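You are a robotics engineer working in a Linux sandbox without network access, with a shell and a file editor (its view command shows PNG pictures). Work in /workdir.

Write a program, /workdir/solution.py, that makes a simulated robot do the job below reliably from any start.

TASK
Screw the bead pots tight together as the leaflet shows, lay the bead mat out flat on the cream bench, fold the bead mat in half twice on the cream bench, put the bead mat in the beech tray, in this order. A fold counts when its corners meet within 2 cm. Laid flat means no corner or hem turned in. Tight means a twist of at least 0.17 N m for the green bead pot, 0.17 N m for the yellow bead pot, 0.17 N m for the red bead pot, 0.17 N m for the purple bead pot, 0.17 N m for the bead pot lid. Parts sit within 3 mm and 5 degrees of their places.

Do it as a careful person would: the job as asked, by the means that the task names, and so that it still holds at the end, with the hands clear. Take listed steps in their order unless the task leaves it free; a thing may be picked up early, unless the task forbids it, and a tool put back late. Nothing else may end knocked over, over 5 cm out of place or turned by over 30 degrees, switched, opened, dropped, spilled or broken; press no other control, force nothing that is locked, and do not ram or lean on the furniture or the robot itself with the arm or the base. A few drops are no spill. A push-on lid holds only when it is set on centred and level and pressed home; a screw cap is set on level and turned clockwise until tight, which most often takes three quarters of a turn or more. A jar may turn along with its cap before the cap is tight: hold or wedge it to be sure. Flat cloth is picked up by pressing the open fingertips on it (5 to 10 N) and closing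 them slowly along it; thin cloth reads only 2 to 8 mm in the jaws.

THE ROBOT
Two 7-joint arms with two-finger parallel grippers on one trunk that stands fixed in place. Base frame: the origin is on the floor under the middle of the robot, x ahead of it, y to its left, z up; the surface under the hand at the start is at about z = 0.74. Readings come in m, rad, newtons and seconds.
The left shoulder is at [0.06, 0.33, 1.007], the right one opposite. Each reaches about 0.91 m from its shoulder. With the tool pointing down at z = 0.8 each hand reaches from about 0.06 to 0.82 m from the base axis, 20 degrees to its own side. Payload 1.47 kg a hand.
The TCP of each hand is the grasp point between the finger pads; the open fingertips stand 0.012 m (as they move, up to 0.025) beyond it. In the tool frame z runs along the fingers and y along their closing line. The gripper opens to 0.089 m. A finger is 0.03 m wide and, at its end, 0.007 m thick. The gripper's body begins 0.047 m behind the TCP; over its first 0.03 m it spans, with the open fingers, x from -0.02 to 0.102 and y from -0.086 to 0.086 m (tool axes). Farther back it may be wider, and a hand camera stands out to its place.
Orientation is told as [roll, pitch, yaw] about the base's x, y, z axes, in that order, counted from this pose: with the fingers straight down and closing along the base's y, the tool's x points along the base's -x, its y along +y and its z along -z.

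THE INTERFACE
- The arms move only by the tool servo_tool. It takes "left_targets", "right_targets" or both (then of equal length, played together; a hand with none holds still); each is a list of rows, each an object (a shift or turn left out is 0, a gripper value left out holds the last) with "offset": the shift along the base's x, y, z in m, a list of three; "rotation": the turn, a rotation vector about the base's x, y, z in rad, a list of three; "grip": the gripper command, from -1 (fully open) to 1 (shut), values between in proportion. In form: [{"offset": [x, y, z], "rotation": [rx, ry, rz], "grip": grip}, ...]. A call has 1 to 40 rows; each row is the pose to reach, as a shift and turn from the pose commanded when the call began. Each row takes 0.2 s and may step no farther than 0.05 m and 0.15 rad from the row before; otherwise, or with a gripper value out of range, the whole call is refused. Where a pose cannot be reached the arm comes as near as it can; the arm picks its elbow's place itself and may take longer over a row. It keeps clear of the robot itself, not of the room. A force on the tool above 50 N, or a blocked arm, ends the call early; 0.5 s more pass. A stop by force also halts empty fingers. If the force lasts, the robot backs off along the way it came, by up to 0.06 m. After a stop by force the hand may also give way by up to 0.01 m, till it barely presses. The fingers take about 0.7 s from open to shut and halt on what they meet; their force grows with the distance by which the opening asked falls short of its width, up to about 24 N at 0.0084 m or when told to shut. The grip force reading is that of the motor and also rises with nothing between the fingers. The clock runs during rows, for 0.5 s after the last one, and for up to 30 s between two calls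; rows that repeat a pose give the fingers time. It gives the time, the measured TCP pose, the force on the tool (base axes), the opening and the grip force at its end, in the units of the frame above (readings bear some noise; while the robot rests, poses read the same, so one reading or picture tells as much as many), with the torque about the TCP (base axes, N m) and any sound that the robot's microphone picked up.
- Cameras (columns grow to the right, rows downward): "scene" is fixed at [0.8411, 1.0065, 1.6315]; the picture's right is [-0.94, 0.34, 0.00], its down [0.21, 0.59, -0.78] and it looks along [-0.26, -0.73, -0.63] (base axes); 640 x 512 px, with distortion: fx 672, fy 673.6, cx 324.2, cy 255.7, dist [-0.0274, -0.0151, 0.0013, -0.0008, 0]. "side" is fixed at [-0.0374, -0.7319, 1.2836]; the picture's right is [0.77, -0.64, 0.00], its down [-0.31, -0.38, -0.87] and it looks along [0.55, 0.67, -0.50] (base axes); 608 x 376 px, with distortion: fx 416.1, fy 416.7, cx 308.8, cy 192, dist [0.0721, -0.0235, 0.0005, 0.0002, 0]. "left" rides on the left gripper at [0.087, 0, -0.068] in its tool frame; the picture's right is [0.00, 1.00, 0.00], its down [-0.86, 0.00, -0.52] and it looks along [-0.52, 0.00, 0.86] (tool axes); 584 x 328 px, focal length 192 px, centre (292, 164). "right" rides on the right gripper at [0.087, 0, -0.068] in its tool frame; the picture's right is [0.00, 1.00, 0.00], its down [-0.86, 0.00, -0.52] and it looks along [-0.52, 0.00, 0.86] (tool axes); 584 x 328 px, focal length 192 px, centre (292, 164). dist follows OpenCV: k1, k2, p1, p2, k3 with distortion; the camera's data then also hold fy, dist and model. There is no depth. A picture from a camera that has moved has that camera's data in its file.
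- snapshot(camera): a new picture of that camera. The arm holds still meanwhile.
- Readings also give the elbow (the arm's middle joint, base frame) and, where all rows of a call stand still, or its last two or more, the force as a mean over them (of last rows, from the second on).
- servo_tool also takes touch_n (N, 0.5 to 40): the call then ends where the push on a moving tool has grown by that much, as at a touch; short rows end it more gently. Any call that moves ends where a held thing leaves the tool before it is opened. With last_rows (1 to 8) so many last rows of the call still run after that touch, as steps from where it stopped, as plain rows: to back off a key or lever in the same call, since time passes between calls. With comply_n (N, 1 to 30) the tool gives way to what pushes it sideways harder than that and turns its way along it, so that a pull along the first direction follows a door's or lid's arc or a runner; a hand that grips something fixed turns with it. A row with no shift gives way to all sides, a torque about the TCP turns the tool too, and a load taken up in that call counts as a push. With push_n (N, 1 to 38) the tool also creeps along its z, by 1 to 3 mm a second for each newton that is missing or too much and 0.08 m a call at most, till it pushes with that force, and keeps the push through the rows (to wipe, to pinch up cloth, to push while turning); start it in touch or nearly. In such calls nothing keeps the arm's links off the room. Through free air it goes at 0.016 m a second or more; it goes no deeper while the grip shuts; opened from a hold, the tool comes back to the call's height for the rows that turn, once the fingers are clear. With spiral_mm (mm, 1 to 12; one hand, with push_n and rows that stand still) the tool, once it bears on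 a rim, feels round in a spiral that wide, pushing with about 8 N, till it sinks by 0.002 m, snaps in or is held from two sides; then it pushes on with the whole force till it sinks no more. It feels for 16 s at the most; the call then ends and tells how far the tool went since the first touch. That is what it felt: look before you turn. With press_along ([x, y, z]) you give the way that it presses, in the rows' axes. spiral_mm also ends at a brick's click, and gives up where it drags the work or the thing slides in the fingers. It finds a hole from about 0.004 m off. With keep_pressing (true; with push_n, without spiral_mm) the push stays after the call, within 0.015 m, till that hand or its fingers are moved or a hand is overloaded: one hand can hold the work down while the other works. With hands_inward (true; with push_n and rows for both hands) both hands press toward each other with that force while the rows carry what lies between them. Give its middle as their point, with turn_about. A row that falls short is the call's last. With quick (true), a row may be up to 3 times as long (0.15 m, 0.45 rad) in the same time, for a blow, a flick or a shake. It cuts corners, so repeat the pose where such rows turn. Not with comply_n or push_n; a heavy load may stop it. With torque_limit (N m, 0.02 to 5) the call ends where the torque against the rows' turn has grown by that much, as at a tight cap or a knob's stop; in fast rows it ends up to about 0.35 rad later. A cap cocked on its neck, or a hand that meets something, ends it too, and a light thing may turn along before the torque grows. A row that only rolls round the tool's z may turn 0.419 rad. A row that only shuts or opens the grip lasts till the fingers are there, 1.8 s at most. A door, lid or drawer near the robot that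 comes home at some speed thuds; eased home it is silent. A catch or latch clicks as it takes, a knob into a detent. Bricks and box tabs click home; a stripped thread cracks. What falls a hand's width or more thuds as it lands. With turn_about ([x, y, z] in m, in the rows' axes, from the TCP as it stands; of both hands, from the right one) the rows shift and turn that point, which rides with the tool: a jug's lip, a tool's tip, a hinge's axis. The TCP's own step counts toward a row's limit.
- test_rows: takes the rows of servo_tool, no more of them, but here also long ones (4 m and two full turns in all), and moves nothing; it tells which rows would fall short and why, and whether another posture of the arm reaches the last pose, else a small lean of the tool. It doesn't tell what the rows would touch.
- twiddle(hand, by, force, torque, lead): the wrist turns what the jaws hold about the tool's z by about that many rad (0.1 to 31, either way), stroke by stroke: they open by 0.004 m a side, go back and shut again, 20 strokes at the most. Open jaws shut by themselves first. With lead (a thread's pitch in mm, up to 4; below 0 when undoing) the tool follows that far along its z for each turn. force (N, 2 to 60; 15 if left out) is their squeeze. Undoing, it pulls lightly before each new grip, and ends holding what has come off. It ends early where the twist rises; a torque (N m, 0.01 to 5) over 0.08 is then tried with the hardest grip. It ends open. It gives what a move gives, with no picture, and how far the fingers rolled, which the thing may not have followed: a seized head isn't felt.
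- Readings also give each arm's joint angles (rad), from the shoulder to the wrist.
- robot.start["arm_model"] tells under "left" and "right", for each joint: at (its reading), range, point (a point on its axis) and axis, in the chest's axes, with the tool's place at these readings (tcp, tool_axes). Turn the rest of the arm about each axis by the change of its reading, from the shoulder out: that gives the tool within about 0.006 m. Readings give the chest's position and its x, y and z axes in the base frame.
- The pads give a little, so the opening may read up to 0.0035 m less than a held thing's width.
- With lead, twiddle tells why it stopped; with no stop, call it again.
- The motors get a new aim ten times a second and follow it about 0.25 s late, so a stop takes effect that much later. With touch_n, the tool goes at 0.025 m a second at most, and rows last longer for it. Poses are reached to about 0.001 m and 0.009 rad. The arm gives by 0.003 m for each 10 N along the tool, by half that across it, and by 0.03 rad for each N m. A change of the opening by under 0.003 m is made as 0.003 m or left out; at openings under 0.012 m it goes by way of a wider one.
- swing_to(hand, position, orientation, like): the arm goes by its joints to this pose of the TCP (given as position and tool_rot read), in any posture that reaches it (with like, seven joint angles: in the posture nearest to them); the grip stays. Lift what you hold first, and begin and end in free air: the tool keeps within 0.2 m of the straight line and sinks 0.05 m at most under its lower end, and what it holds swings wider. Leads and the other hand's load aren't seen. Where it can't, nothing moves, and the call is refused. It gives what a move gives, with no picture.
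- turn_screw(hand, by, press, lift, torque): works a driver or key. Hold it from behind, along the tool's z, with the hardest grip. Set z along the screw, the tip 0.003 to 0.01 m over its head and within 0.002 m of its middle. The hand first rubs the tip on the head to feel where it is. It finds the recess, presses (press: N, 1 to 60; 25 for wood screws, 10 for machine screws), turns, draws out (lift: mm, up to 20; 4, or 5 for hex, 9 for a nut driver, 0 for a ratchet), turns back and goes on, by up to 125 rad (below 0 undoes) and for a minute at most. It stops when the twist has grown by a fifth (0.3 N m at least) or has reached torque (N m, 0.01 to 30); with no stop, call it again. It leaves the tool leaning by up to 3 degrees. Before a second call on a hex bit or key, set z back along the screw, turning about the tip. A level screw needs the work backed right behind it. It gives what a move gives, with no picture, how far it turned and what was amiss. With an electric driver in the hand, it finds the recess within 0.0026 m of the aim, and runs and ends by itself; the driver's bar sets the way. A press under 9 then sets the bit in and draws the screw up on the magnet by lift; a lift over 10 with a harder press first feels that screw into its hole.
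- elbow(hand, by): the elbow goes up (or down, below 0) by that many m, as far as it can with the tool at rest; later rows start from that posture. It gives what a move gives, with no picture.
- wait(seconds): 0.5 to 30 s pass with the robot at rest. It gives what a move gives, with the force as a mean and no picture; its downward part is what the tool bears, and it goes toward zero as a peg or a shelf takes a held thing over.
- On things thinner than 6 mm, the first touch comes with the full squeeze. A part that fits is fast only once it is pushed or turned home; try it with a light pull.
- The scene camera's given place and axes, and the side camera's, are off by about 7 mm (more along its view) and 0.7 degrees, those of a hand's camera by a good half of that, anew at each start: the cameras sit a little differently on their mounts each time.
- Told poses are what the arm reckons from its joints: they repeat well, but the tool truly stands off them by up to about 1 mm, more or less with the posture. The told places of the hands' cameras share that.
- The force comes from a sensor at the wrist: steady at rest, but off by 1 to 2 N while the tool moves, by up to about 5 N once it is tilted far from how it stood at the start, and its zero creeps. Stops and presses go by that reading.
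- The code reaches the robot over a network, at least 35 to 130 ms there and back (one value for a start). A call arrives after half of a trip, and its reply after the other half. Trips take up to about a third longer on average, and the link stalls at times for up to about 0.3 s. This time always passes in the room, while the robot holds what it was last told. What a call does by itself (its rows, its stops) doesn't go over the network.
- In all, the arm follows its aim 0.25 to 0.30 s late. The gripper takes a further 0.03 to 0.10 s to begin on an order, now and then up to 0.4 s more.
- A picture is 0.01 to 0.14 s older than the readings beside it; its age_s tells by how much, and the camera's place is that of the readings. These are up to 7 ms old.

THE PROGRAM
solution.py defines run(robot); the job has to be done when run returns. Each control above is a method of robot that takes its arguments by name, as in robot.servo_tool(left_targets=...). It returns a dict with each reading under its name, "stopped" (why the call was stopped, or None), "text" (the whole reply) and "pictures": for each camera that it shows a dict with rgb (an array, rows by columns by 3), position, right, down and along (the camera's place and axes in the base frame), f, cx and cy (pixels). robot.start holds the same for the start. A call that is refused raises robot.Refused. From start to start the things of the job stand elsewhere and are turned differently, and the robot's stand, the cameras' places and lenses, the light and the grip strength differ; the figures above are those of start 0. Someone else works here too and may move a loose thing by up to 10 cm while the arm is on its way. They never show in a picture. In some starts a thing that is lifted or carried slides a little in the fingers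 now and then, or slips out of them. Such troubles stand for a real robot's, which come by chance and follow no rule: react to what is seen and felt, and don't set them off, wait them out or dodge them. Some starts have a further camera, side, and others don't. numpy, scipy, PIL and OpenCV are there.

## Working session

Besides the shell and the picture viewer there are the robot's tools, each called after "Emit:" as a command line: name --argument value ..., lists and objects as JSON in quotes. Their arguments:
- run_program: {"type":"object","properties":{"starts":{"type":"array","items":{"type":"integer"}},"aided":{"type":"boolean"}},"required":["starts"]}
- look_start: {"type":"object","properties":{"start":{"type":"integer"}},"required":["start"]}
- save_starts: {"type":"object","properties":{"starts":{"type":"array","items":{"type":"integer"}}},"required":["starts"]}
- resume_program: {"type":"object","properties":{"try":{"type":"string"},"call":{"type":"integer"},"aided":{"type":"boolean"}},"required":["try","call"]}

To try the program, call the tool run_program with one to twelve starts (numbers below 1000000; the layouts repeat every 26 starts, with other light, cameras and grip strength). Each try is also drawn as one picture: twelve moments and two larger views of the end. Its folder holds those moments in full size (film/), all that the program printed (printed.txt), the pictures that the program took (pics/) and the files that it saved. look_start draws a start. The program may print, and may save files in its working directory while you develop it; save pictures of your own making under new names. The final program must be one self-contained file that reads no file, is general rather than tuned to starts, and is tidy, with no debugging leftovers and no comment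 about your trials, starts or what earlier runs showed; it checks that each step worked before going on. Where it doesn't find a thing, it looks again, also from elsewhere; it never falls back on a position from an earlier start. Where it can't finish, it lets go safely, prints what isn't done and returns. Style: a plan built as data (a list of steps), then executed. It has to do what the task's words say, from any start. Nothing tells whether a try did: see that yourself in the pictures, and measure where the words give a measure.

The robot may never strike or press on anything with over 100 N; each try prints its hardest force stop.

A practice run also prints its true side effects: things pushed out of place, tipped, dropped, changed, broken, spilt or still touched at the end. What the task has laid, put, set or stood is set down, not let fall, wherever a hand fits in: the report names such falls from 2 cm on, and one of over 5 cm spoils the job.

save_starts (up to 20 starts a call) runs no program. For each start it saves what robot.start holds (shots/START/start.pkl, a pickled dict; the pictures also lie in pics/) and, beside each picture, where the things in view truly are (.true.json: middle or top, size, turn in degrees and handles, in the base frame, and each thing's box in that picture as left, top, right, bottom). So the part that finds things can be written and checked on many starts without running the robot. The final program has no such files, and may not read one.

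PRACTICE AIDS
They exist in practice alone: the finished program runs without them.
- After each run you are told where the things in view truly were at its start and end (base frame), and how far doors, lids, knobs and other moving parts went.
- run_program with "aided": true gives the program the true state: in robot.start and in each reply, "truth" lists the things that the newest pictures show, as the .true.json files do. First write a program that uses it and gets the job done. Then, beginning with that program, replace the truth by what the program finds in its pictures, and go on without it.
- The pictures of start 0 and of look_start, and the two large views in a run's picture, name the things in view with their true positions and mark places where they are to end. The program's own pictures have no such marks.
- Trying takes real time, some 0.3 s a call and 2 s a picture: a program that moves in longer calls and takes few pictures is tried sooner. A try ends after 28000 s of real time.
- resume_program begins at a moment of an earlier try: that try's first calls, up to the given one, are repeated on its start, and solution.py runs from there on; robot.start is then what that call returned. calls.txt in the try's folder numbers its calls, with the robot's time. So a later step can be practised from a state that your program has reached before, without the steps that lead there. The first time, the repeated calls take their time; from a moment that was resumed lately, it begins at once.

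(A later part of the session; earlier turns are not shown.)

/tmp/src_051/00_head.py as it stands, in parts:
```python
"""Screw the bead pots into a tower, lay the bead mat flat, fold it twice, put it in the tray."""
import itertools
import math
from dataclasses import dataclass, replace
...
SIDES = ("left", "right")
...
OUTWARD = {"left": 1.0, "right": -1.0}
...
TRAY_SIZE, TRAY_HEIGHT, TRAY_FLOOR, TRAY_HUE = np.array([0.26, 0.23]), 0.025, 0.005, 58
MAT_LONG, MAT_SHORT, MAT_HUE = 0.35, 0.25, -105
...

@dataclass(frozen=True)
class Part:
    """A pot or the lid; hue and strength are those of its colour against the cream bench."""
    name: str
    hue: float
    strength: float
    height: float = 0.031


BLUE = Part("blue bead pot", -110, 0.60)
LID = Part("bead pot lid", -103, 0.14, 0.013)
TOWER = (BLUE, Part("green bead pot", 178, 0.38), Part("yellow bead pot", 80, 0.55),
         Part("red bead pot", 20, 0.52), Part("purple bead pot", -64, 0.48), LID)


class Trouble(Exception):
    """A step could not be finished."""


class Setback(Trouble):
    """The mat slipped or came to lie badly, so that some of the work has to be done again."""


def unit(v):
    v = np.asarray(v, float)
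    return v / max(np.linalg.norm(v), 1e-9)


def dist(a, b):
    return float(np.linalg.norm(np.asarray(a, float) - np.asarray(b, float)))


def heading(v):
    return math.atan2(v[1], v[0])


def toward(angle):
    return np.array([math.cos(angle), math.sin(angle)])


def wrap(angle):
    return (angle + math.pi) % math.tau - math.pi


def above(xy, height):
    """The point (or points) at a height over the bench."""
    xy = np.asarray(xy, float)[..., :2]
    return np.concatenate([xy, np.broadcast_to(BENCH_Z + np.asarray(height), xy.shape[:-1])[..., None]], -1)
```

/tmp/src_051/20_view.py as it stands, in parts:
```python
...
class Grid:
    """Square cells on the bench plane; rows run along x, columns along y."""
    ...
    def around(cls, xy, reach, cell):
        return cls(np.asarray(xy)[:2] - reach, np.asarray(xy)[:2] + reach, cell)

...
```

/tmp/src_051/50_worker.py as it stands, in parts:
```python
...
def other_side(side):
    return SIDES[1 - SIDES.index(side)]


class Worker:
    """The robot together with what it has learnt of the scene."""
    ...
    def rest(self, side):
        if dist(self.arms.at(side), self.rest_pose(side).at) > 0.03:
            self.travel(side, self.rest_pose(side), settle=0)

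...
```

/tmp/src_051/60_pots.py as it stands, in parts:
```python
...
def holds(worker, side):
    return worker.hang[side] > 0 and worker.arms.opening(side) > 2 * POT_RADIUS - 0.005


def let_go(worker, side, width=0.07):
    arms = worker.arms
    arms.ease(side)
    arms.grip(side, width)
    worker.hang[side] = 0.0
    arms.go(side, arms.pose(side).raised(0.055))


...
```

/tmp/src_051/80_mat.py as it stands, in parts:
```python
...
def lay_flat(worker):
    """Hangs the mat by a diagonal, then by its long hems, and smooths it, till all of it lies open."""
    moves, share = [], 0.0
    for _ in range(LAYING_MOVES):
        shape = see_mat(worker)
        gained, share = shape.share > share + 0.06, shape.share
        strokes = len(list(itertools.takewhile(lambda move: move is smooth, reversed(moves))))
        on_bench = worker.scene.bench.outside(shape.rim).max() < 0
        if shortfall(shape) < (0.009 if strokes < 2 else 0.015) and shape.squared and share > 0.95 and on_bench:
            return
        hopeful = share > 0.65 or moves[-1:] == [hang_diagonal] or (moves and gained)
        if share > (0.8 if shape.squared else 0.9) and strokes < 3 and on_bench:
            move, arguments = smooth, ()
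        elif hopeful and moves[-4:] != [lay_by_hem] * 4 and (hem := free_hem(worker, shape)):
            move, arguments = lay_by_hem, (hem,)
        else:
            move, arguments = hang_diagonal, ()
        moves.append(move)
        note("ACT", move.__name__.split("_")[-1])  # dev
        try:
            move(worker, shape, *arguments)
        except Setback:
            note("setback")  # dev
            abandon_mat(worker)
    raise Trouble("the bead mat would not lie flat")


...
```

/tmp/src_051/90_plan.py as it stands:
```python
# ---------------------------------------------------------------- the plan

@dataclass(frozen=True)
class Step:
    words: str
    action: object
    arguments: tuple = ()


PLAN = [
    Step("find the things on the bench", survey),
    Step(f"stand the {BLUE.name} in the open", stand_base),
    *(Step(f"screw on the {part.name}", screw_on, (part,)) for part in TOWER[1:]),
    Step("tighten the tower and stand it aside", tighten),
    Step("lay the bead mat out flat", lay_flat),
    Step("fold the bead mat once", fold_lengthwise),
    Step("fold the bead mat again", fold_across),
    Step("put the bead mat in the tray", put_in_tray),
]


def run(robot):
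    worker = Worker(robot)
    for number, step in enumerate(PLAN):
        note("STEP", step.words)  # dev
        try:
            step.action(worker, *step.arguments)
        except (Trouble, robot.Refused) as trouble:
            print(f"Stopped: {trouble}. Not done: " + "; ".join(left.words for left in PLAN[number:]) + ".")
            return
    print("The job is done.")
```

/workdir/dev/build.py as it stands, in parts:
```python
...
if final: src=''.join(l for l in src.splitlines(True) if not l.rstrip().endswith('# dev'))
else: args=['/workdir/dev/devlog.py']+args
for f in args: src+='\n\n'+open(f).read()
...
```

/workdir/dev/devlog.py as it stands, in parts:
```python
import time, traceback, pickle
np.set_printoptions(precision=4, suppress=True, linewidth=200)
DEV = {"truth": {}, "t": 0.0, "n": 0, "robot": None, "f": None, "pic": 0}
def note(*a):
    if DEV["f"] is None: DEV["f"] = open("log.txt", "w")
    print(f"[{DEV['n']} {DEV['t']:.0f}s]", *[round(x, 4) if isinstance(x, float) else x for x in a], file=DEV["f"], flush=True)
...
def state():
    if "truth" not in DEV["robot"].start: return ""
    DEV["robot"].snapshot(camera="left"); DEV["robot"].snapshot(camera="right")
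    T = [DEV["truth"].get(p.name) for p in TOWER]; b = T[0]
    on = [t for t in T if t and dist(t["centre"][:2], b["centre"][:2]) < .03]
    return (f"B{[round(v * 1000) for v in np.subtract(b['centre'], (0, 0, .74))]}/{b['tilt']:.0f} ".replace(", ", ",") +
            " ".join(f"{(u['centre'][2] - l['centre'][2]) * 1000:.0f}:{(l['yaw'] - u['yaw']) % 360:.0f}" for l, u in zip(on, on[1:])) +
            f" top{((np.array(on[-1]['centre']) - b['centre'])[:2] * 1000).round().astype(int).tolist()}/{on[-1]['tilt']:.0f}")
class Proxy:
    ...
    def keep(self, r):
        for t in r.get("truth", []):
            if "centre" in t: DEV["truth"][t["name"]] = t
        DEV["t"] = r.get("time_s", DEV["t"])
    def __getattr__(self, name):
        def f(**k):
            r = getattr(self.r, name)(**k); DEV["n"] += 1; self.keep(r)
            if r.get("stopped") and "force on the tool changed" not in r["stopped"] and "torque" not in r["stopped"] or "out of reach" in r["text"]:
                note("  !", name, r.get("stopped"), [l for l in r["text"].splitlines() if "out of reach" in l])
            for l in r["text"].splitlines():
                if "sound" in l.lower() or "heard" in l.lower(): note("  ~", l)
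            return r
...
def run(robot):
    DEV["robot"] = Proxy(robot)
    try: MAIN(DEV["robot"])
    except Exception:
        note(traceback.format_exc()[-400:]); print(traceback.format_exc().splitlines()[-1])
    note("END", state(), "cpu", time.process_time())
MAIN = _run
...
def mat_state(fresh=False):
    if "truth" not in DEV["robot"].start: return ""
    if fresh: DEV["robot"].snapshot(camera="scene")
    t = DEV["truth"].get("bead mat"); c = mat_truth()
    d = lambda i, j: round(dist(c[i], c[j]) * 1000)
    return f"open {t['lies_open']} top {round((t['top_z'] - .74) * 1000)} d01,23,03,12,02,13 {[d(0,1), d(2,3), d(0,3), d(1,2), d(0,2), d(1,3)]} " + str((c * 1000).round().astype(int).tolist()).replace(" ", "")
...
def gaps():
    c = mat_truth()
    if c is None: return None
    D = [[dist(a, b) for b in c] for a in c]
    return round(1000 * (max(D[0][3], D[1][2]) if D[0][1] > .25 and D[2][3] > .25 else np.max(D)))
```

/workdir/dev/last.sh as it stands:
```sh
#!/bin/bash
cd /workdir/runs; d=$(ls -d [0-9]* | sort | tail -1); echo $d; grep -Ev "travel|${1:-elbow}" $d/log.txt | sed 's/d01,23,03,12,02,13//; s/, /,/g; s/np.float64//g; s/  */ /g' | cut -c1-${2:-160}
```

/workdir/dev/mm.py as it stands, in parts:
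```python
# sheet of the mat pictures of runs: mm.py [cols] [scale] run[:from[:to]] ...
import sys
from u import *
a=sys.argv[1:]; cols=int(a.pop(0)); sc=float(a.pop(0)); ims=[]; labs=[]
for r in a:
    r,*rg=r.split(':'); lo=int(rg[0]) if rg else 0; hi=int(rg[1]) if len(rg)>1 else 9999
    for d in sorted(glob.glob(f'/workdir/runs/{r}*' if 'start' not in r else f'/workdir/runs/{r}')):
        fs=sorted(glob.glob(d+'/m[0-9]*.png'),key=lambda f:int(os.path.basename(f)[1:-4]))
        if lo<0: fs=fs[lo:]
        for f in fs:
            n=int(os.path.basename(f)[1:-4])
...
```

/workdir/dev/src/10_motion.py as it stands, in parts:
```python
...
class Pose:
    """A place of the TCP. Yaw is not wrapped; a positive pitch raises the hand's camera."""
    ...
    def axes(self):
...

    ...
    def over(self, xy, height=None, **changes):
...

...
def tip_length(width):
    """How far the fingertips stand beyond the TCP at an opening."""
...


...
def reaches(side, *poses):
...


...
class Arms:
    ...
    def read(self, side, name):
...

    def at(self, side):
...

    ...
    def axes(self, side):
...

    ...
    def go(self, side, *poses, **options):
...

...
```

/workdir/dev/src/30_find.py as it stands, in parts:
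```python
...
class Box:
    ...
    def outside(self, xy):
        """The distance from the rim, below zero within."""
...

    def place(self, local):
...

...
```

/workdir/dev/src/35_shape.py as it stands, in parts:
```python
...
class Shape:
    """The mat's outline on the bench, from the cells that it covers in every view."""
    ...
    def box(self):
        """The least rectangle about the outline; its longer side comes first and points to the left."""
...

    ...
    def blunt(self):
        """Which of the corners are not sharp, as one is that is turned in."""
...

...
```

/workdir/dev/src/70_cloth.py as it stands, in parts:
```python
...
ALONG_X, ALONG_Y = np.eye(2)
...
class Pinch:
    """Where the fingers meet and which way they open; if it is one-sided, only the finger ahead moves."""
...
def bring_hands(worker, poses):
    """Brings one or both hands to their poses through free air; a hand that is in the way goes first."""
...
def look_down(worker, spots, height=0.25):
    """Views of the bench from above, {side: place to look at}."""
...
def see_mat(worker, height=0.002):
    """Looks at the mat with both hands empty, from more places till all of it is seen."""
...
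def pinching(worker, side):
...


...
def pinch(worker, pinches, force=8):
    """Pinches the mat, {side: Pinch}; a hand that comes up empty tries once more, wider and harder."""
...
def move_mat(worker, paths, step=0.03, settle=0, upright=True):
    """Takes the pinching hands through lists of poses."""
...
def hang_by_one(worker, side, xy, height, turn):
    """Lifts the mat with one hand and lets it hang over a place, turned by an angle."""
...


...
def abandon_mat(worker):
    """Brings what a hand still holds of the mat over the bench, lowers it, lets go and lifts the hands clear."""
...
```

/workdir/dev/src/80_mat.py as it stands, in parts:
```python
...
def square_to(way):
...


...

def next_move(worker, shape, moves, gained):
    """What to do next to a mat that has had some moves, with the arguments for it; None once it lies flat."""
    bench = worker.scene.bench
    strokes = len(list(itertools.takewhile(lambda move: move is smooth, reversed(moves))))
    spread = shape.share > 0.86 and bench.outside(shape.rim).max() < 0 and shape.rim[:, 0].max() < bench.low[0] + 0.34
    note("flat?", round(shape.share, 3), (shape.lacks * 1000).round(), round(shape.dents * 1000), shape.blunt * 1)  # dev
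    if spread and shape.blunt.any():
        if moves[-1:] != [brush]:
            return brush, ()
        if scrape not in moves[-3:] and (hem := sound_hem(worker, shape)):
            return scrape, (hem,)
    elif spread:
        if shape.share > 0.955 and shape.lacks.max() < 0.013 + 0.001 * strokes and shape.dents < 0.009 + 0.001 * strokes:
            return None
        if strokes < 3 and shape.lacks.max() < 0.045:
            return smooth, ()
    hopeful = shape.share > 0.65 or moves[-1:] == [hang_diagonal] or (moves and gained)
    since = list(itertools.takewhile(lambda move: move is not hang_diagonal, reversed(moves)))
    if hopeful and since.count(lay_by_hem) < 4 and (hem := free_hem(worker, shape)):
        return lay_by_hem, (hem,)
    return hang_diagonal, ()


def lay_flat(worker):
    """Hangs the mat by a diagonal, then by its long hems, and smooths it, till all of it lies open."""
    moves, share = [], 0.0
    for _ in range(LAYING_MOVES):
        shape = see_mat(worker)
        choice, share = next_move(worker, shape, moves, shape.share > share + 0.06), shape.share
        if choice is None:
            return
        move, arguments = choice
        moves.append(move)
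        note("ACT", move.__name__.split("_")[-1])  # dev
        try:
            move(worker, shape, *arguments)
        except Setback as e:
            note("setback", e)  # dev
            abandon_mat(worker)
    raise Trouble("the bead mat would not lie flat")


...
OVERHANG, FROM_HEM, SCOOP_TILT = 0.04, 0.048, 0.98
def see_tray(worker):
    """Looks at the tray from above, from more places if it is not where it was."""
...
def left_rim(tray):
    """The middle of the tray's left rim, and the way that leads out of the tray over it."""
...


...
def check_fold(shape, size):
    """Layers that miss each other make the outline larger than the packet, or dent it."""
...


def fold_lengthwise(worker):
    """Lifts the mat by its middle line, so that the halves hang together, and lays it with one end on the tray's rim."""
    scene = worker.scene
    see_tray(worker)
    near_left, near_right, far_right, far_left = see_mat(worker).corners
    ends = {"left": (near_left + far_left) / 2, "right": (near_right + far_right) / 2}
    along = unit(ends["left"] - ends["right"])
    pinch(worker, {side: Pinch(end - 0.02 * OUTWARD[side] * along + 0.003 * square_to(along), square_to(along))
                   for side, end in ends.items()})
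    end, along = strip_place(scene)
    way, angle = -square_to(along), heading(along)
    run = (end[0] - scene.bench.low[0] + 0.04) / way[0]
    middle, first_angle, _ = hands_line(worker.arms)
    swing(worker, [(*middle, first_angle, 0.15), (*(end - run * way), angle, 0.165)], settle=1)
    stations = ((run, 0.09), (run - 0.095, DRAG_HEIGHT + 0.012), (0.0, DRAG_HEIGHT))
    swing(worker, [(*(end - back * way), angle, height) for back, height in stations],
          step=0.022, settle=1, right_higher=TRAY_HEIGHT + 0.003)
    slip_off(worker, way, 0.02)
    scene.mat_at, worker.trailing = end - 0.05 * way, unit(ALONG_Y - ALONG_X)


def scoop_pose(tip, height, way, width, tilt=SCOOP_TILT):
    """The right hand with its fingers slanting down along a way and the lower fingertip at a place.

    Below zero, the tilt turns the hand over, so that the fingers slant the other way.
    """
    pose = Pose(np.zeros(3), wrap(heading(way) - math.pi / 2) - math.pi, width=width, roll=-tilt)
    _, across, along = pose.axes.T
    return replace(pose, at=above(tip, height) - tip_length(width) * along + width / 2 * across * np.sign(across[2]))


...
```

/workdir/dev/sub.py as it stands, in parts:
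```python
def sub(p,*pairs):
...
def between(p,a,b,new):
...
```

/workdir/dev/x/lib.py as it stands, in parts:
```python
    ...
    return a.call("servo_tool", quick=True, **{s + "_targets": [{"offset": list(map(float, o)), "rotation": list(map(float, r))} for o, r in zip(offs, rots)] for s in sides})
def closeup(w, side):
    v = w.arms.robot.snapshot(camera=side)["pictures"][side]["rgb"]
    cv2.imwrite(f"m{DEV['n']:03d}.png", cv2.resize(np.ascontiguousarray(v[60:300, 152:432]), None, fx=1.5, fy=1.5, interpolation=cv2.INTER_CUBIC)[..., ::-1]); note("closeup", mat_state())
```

Emit:
resume_program --try "043_start8" --call 141 --aided true

```text
start 8: the program ran to its end; ended at 392 s after 65 calls; force stops 0; side effects: none; picture: runs/061_start8/film.png
truly, at the start (base frame, m): blue bead pot middle [0.589, -0.109, 0.756], turned -90.0 degrees; green bead pot middle [0.447, 0.023, 0.756], turned 141.0 degrees; yellow bead pot middle [0.595, 0.112, 0.756], turned 94.0 degrees; red bead pot middle [0.685, 0.299, 0.756], turned -110.0 degrees; purple bead pot middle [0.6, -0.199, 0.756], turned 6.0 degrees; bead pot lid middle [0.547, -0.022, 0.747], turned 167.0 degrees; bead mat middle [0.498, 0.227, 0.758], its own corners [[0.525, 0.357, 0.741], [0.528, 0.238, 0.754], [0.513, 0.171, 0.786], [0.573, 0.285, 0.741]], 29% lying open; cream bench top [0.587, -0.04, 0.74], turned -90.0 degrees; beech tray top [0.439, -0.409, 0.745], turned -82.0 degrees; beech tray middle [0.439, -0.409, 0.752], turned -82.0 degrees; bead pot leaflet middle [0.781, -0.04, 0.873], turned -90.0 degrees
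truly, at the end (base frame, m): blue bead pot middle [0.598, -0.615, 0.756], turned -88.0 degrees; green bead pot middle [0.694, 0.536, 0.756], turned 127.0 degrees; yellow bead pot middle [0.634, 0.533, 0.756], turned 63.0 degrees; red bead pot middle [0.57, 0.537, 0.756], turned -100.0 degrees; purple bead pot middle [0.534, -0.616, 0.756], turned 4.0 degrees; bead pot lid middle [0.655, -0.616, 0.747], turned 130.0 degrees; bead mat middle [0.437, -0.386, 0.749], its own corners [[0.375, -0.308, 0.747], [0.367, -0.313, 0.752], [0.367, -0.308, 0.751], [0.373, -0.311, 0.748]], 27% lying open; cream bench top [0.587, -0.04, 0.74], turned -90.0 degrees; beech tray top [0.436, -0.397, 0.745], turned -82.0 degrees; beech tray middle [0.436, -0.397, 0.752], turned -82.0 degrees
```

```bash
cd /workdir/dev; ./last.sh 'elbow' 200 | tail -22; rm -f /workdir/view/s.png; python3 mm.py 3 0.8 061_start8
```

```text
061_start8
[6 266s] tray [ 0.439 -0.403] 0.14 [0.439,-0.409,0.752] -82.0
[11 270s] mat area 1.004 True open 0.98 top 11 [354,352,239,248,433,424] [[533,182,4],[552,-171,1],[304,-186,1],[295,166,1]]
[17 295s] pinched {'left': (0.0023,0.0345),'right': (0.0023,0.0343)}
[25 312s] mat area 0.503 True open 0.5 top 32 [345,338,8,4,344,340] [[393,17,3],[421,-327,8],[418,-326,11],[388,11,3]]
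[25 312s] folded? [-0.9 11.7] 0.503 8 GAP 8
[28 314s] end [ 0.421 -0.3191] [ 0.537 -0.3111] depth 0.0169 held 0.0291 open 0.5 top 32 [345,338,8,4,344,340] [[393,17,3],[421,-327,8],[418,-326,11],[388,11,3]]
[34 330s] closeup open 0.48 top 38 [332,327,8,7,332,327] [[393,17,3],[423,-314,6],[420,-314,12],[388,11,3]]
[36 332s] scooped 0.0044 [ 2.7 -0.1 7. ] open 0.48 top 38 [333,329,8,7,335,327] [[393,17,3],[425,-314,19],[420,-316,23],[388,11,3]] [0.439,-0.408,0.752]
[38 338s] turned 0.8 open 0.25 top 33 [48,38,6,11,42,44] [[394,11,4],[399,-29,30],[390,-23,29],[391,6,4]]
[43 351s] tray [ 0.437 -0.391] 0.14 [0.436,-0.397,0.752] -82.0
[48 359s] mat area 0.263 True open 0.27 top 24 [15,14,6,9,14,12] [[394,11,2],[384,8,13],[384,16,10],[390,6,3]]
[48 359s] folded? [1.7 9.6] 0.263 10 GAP 15
[54 373s] closeup open 0.26 top 30 [15,14,6,8,14,12] [[393,16,2],[383,14,13],[383,21,10],[389,11,3]]
[56 375s] scooped 0.0044 [2.3 0.9 1.6] open 0.26 top 28 [15,14,7,9,13,12] [[392,20,2],[383,17,13],[383,25,10],[388,14,3]] [0.436,-0.397,0.752]
[58 381s] laid [2. 0.7 1.4] open 0.26 top 31 [11,7,4,5,9,7] [[375,-308,7],[367,-313,12],[367,-308,11],[373,-311,8]]
[63 392s] mat area 0.266 True open 0.27 top 21 [11,7,4,5,9,7] [[375,-308,7],[367,-313,12],[367,-308,11],[373,-311,8]]
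[63 392s] in tray -0.0156
[63 392s] folded? [7.3 6.1] 0.266 8 GAP 11
[65 392s] END B[598,-615,16]/0 top[0,0]/0 cpu 3.1433
```

View /workdir/view/s.png

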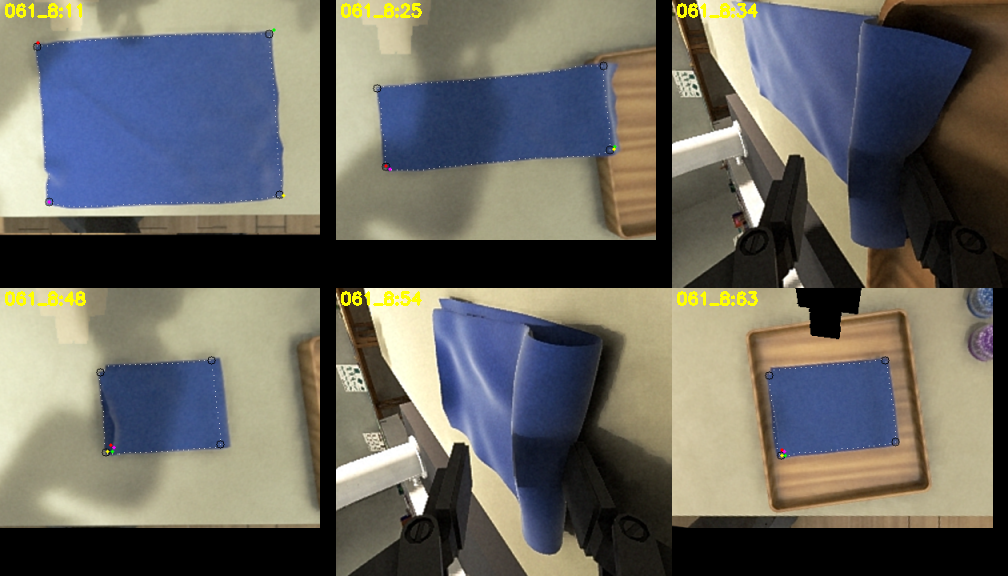

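```bash
cd /workdir/dev; cp -r src /tmp/src_061; cat > /tmp/e.py <<'EOF'
from sub import *
between('80_mat.py', 'def scoop_pose(', None, '''def scoop_pose(side, tip, height, way, width, tilt=SCOOP_TILT):
    """A hand with its fingers slanting down along a way and its lower fingertip at a place.

    A tilt below zero turns the hand over, so that the fingers slant the other way.
    """
    pose = Pose(np.zeros(3), wrap(heading(way) - math.pi / 2) + OUTWARD[side] * math.pi, width=width, roll=-tilt)
    _, across, along = pose.axes.T
    return replace(pose, at=above(tip, height) - tip_length(width) * along + width / 2 * across * np.sign(across[2]))


def scoop(worker, side, tip, way, depth, heights):
    """Pushes the lower fingertip so deep under an edge of the mat, and shuts the jaws while it rises."""
    arms, width = worker.arms, 0.05
    start = scoop_pose(side, tip - (depth + 0.015) * way, heights[0], way, width)
    worker.rest(other_side(side))
    bring_hands(worker, {side: start.raised(0.08)})
    if arms.go(side, start, step=0.02, settle=1) or arms.go(side, start.over(start.at[:2] + (depth + 0.015) * way), step=0.008, settle=1):
        raise Setback("a hand cannot get at the edge of the bead mat")
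    closeup(worker, side)  # dev
    arms.go(side, *(scoop_pose(side, tip, height, way, opening)
                    for height, opening in np.linspace((heights[0], width), (heights[1], 0.0), 5)[1:]), settle=3)
    worker.pinches[side] = Pinch(tip, way)
    note("scooped", side, arms.opening(side), arms.read(side, "ft_force"), mat_state(True), DEV["truth"].get("beech tray", {}).get("centre"))  # dev
    if not pinching(worker, side):
        raise Setback("the edge of the bead mat could not be taken")


def draw_off(worker, side, width):
    """Opens a slanting hand a little and draws it off the mat."""
    arms = worker.arms
    pose = arms.pose(side)
    arms.go(side, pose.raised(0.003, width=width / 2), pose.raised(0.005, width=width), settle=1)
    back = replace(pose, at=pose.raised(0.005).at - 0.06 * pose.axes[:, 2])
    arms.go(side, back, back.raised(0.06, roll=pose.roll * 0.7), back.raised(0.1, roll=0.0), step=0.02, persist=True)
    worker.pinches.clear()


def fold_across(worker):
    """Takes both layers of the end that lies on the tray's rim and turns them over, like a page, on to the other end."""
    scene = worker.scene
    strip = see_mat(worker)
    near_left, near_right, _, far_left = strip.corners
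    rim, out = left_rim(scene.tray)
    along = toward(strip.box.yaw)
    raised = Shape(look_down(worker, {"right": near_right + 0.05 * ALONG_X}, 0.16), Grid.around(rim, 0.16, 0.002), 0.024).rim
    near_right, far_right = (raised[np.argmax(raised @ (sign * square_to(along) - along))] for sign in (1, -1))
    edge = near_right + FROM_HEM * unit(far_right - near_right)
    depth = ((rim - edge) @ out - F2["from_rim"]) / (along @ out)
    if not -0.005 < depth < 0.04:
        raise Setback("the end of the bead mat does not lie on the tray's rim")
    tip, goal = edge + depth * along, near_left + FROM_HEM * unit(far_left - near_left)
    note("end", near_right, far_right, "depth", depth, "held", MAT_LONG - dist(tip, goal), mat_state())  # dev
    goal = goal - (MAT_LONG - dist(tip, goal) + F2["extra"]) * along
    side, last = next(((side, tilt) for side in SIDES[::-1] for tilt in (0.8, 0.65, 0.5)
                       if reaches(side, scoop_pose(side, goal, 0.02, along, 0.0, -tilt))), ("right", 0.35))
    scoop(worker, side, tip, along, depth, (0.013, 0.03))
    turn = [scoop_pose(side, tip + (goal - tip) * (1 - math.cos(math.pi * share)) / 2,
                       0.03 - 0.011 * share + 0.115 * math.sin(math.pi * share), along, 0.0,
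                       SCOOP_TILT - (SCOOP_TILT + last) * share) for share in np.linspace(0.1, 1, 10)]
    move_mat(worker, {side: [worker.arms.pose(side).raised(0.012), *turn]}, step=0.02, settle=1, upright=False)
    note("turned", last, mat_state(True))  # dev
    draw_off(worker, side, 0.016)
    scene.mat_at = goal - 0.06 * along
    look_down(worker, {"left": near_left + 0.04 * ALONG_X}, 0.1)  # dev
    check_fold(see_mat(worker), (MAT_LONG / 2, MAT_SHORT / 2))


def put_in_tray(worker):
    """Takes the packet by its fold and draws it over the tray's rim, so that its layers trail together."""
    tray = see_tray(worker)
    packet, depth = see_mat(worker).box, 0.015
    along, (_, out) = toward(packet.yaw), left_rim(tray)
    tip = packet.place((depth - packet.size[0] / 2, 0.0))
    scoop(worker, "right", tip, along, depth, (0.0075, 0.0135))
    end = tray.centre - (MAT_LONG / 4 - depth + 0.002) * out
    stations = ((tip - 0.04 * along, 0.075, along, SCOOP_TILT), (end + 0.19 * out, 0.075, out, SCOOP_TILT),
                (end + 0.09 * out, 0.075, out, SCOOP_TILT), (end + 0.02 * out, 0.045, out, 0.9), (end, 0.024, out, 0.8))
    move_mat(worker, {"right": [scoop_pose("right", xy, height, way, 0.0, tilt) for xy, height, way, tilt in stations]},
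             step=0.018, settle=1, upright=False)
    note("laid", worker.arms.read("right", "ft_force"), mat_state(True))  # dev
    draw_off(worker, "right", 0.02)
    worker.scene.mat_at = tray.centre
    shape = see_mat(worker, TRAY_FLOOR + 0.004)
    note("in tray", tray.outside(shape.rim).max())  # dev
    check_fold(shape, (MAT_LONG / 2, MAT_SHORT / 2))
    if tray.outside(shape.rim).max() > 0:
        raise Setback("the bead mat hangs over the tray's rim")


F2 = dict(from_rim=0.014, extra=0.003)
''')
sub('80_mat.py', ('''    scene.mat_at, worker.trailing = end - 0.05 * way, unit(ALONG_Y - ALONG_X)
''', '''    scene.mat_at, worker.trailing = end - 0.05 * way, unit(ALONG_Y - ALONG_X)
    check_fold(see_mat(worker), (MAT_LONG - 0.005, MAT_SHORT / 2 + 0.005))
'''),
('''def next_move(''', '''def fetch(worker, shape):
    """Lifts the mat off the tray and lays it on the bench."""
    worker.rest("left")
    pinch(worker, {"right": Pinch(shape.centre, ALONG_Y)})
    hang_by_one(worker, "right", shape.centre, 0.3, 0.0)
    abandon_mat(worker)


def next_move('''),
('''    if spread and shape.blunt.any():''', '''    if worker.scene.tray.outside(shape.centre) < 0.03:
        return fetch, ()
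    if spread and shape.blunt.any():'''),
('''        except Setback as e:
            note("setback", e)  # dev
''', '''        except Setback:
            note("setback", sys.exc_info()[1])  # dev
'''))
between('90_plan.py', '@dataclass', None, '''@dataclass(frozen=True)
class Step:
    """What is done, by which action, and the action to go back to after a setback."""
    words: str
    action: object
    arguments: tuple = ()
    back_to: object = None


PLAN = [
    Step("find the things on the bench", survey),
    Step(f"stand the {BLUE.name} in the open", stand_base),
    *(Step(f"screw on the {part.name}", screw_on, (part,)) for part in TOWER[1:]),
    Step("tighten the tower and stand it aside", tighten),
    Step("lay the bead mat out flat", lay_flat),
    Step("fold the bead mat once", fold_lengthwise, back_to=lay_flat),
    Step("fold the bead mat again", fold_across, back_to=lay_flat),
    Step("put the bead mat in the tray", put_in_tray, back_to=lay_flat),
]
SETBACKS = 6


def carry_out(worker, undone):
    """Works off a list of steps, which is kept up to date."""
    setbacks = 0
    while undone:
        step = undone[0]
        note("STEP", step.words)  # dev
        try:
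            step.action(worker, *step.arguments)
            del undone[0]
        except Setback as setback:
            setbacks += 1
            note("SETBACK", setback)  # dev
            if step.back_to is None or setbacks > SETBACKS:
                raise
            print(f"Laying the bead mat out again: {setback}.")
            abandon_mat(worker)
            undone[:] = PLAN[[earlier.action for earlier in PLAN].index(step.back_to):]


def stand_clear(worker):
    """Sets down whatever the hands still hold and lifts them clear."""
    arms = worker.arms
    for side in SIDES:
        if holds(worker, side):
            arms.go(side, arms.pose(side).over(arms.at(side), worker.hang[side] - 0.01), step=0.005, touch_n=3)
            let_go(worker, side)
    abandon_mat(worker)


def run(robot):
    worker, undone = Worker(robot), list(PLAN)
    try:
        carry_out(worker, undone)
        print("The job is done.")
    except (Trouble, robot.Refused) as trouble:
        note("TROUBLE", trouble)  # dev
        print(f"Stopped: {trouble}. Not done: " + "; ".join(step.words for step in undone) + ".")
        with contextlib.suppress(Trouble, robot.Refused):
            stand_clear(worker)
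''')
sub('00_head.py', ('import itertools\n', 'import contextlib\nimport itertools\n'))
EOF
PYTHONPATH=. python3 /tmp/e.py; sed -i 's/^import time, traceback, pickle/import time, traceback, pickle, sys/' devlog.py
python3 - <<'EOF'
s=open('/workdir/dev/devlog.py').read()
s=s.replace('''            r = getattr(self.r, name)(**k); DEV["n"] += 1; self.keep(r)
''','''            if DEV["t"] > DEV.get("cap", 1150): raise RuntimeError("dev time cap")
            r = getattr(self.r, name)(**k); DEV["n"] += 1; self.keep(r)
''').replace('''    note("END", state(), "cpu"''','''    DEV["cap"] = 1e9
    note("END", state(), mat_state(), "GAP", gaps(), "cpu"''')
s+='''def closeup(w, side):
    v = w.arms.robot.snapshot(camera=side)["pictures"][side]["rgb"]
    cv2.imwrite(f"m{DEV['n']:03d}.png", cv2.resize(np.ascontiguousarray(v[60:300, 152:432]), None, fx=1.5, fy=1.5, interpolation=cv2.INTER_CUBIC)[..., ::-1]); note("closeup", mat_state())
'''
open('/workdir/dev/devlog.py','w').write(s)
EOF
cat > x/full.py <<'EOF'
_carry_out = carry_out
def carry_out(worker, undone):
    try: _carry_out(worker, undone)
    except Trouble as e:
        if len(undone) <= 4 or worker.scene is None: raise
        note("POTS FAILED", e); print("POTS FAILED", e); stand_clear(worker); undone[:] = PLAN[-4:]; _carry_out(worker, undone)
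EOF
python3 build.py x/full.py; python3 ck.py; cat sm.sh ml.sh
```

```text
undefined set()
#!/bin/bash
# one line a run: the acts and how open the mat lay before each
for d in /workdir/runs/$1; do echo "$(basename $d | sed s/start//): $(sed -n '/STEP lay/,$p' $d/log.txt | awk '/mat area/{o=$8; n=substr($1,2)} /ACT/{printf "%s:%s %s, ", n, o, substr($4,1,4)} /shows/{printf "s%s ", $4} /\] span/{printf "[%.2f] ", $4} /STEP fold.*once/{printf "%s:%s FLAT ", n, o} /folded\?/{printf "%s:GAP%s ", n, $NF} /in tray/{printf "tray%.3f ", $5} /out of reach/{printf "r "; next} /left the tool/{printf "slip "; next} /setback|Trouble|Refused|Error|!/{s=$0; sub(/^\[[0-9]+ [0-9]+s\] */,"",s); printf "<%s> ", substr(s,1,40)} /END/{t=$2} END{printf "end %s %s", o, t}')"; done
#!/bin/bash
# ml.sh run [drop] [width]: the log from the mat on
for d in /workdir/runs/$1; do echo "== $(basename $d)"; if grep -q 'STEP lay' $d/log.txt; then sed -n '/STEP lay/,$p' $d/log.txt; else tail -12 $d/log.txt; fi | grep -Ev "travel|elbow|${2:-stretch}" | sed -E "s/ +/ /g; s/ bead (pot|mat)//g; s/np.float64//g; s/d01,23,03,12,02,13 //; s/, /,/g; s/'//g; s/^\[([0-9]+) [0-9]+s\]/\1/" | cut -c1-${3:-150}; done
```

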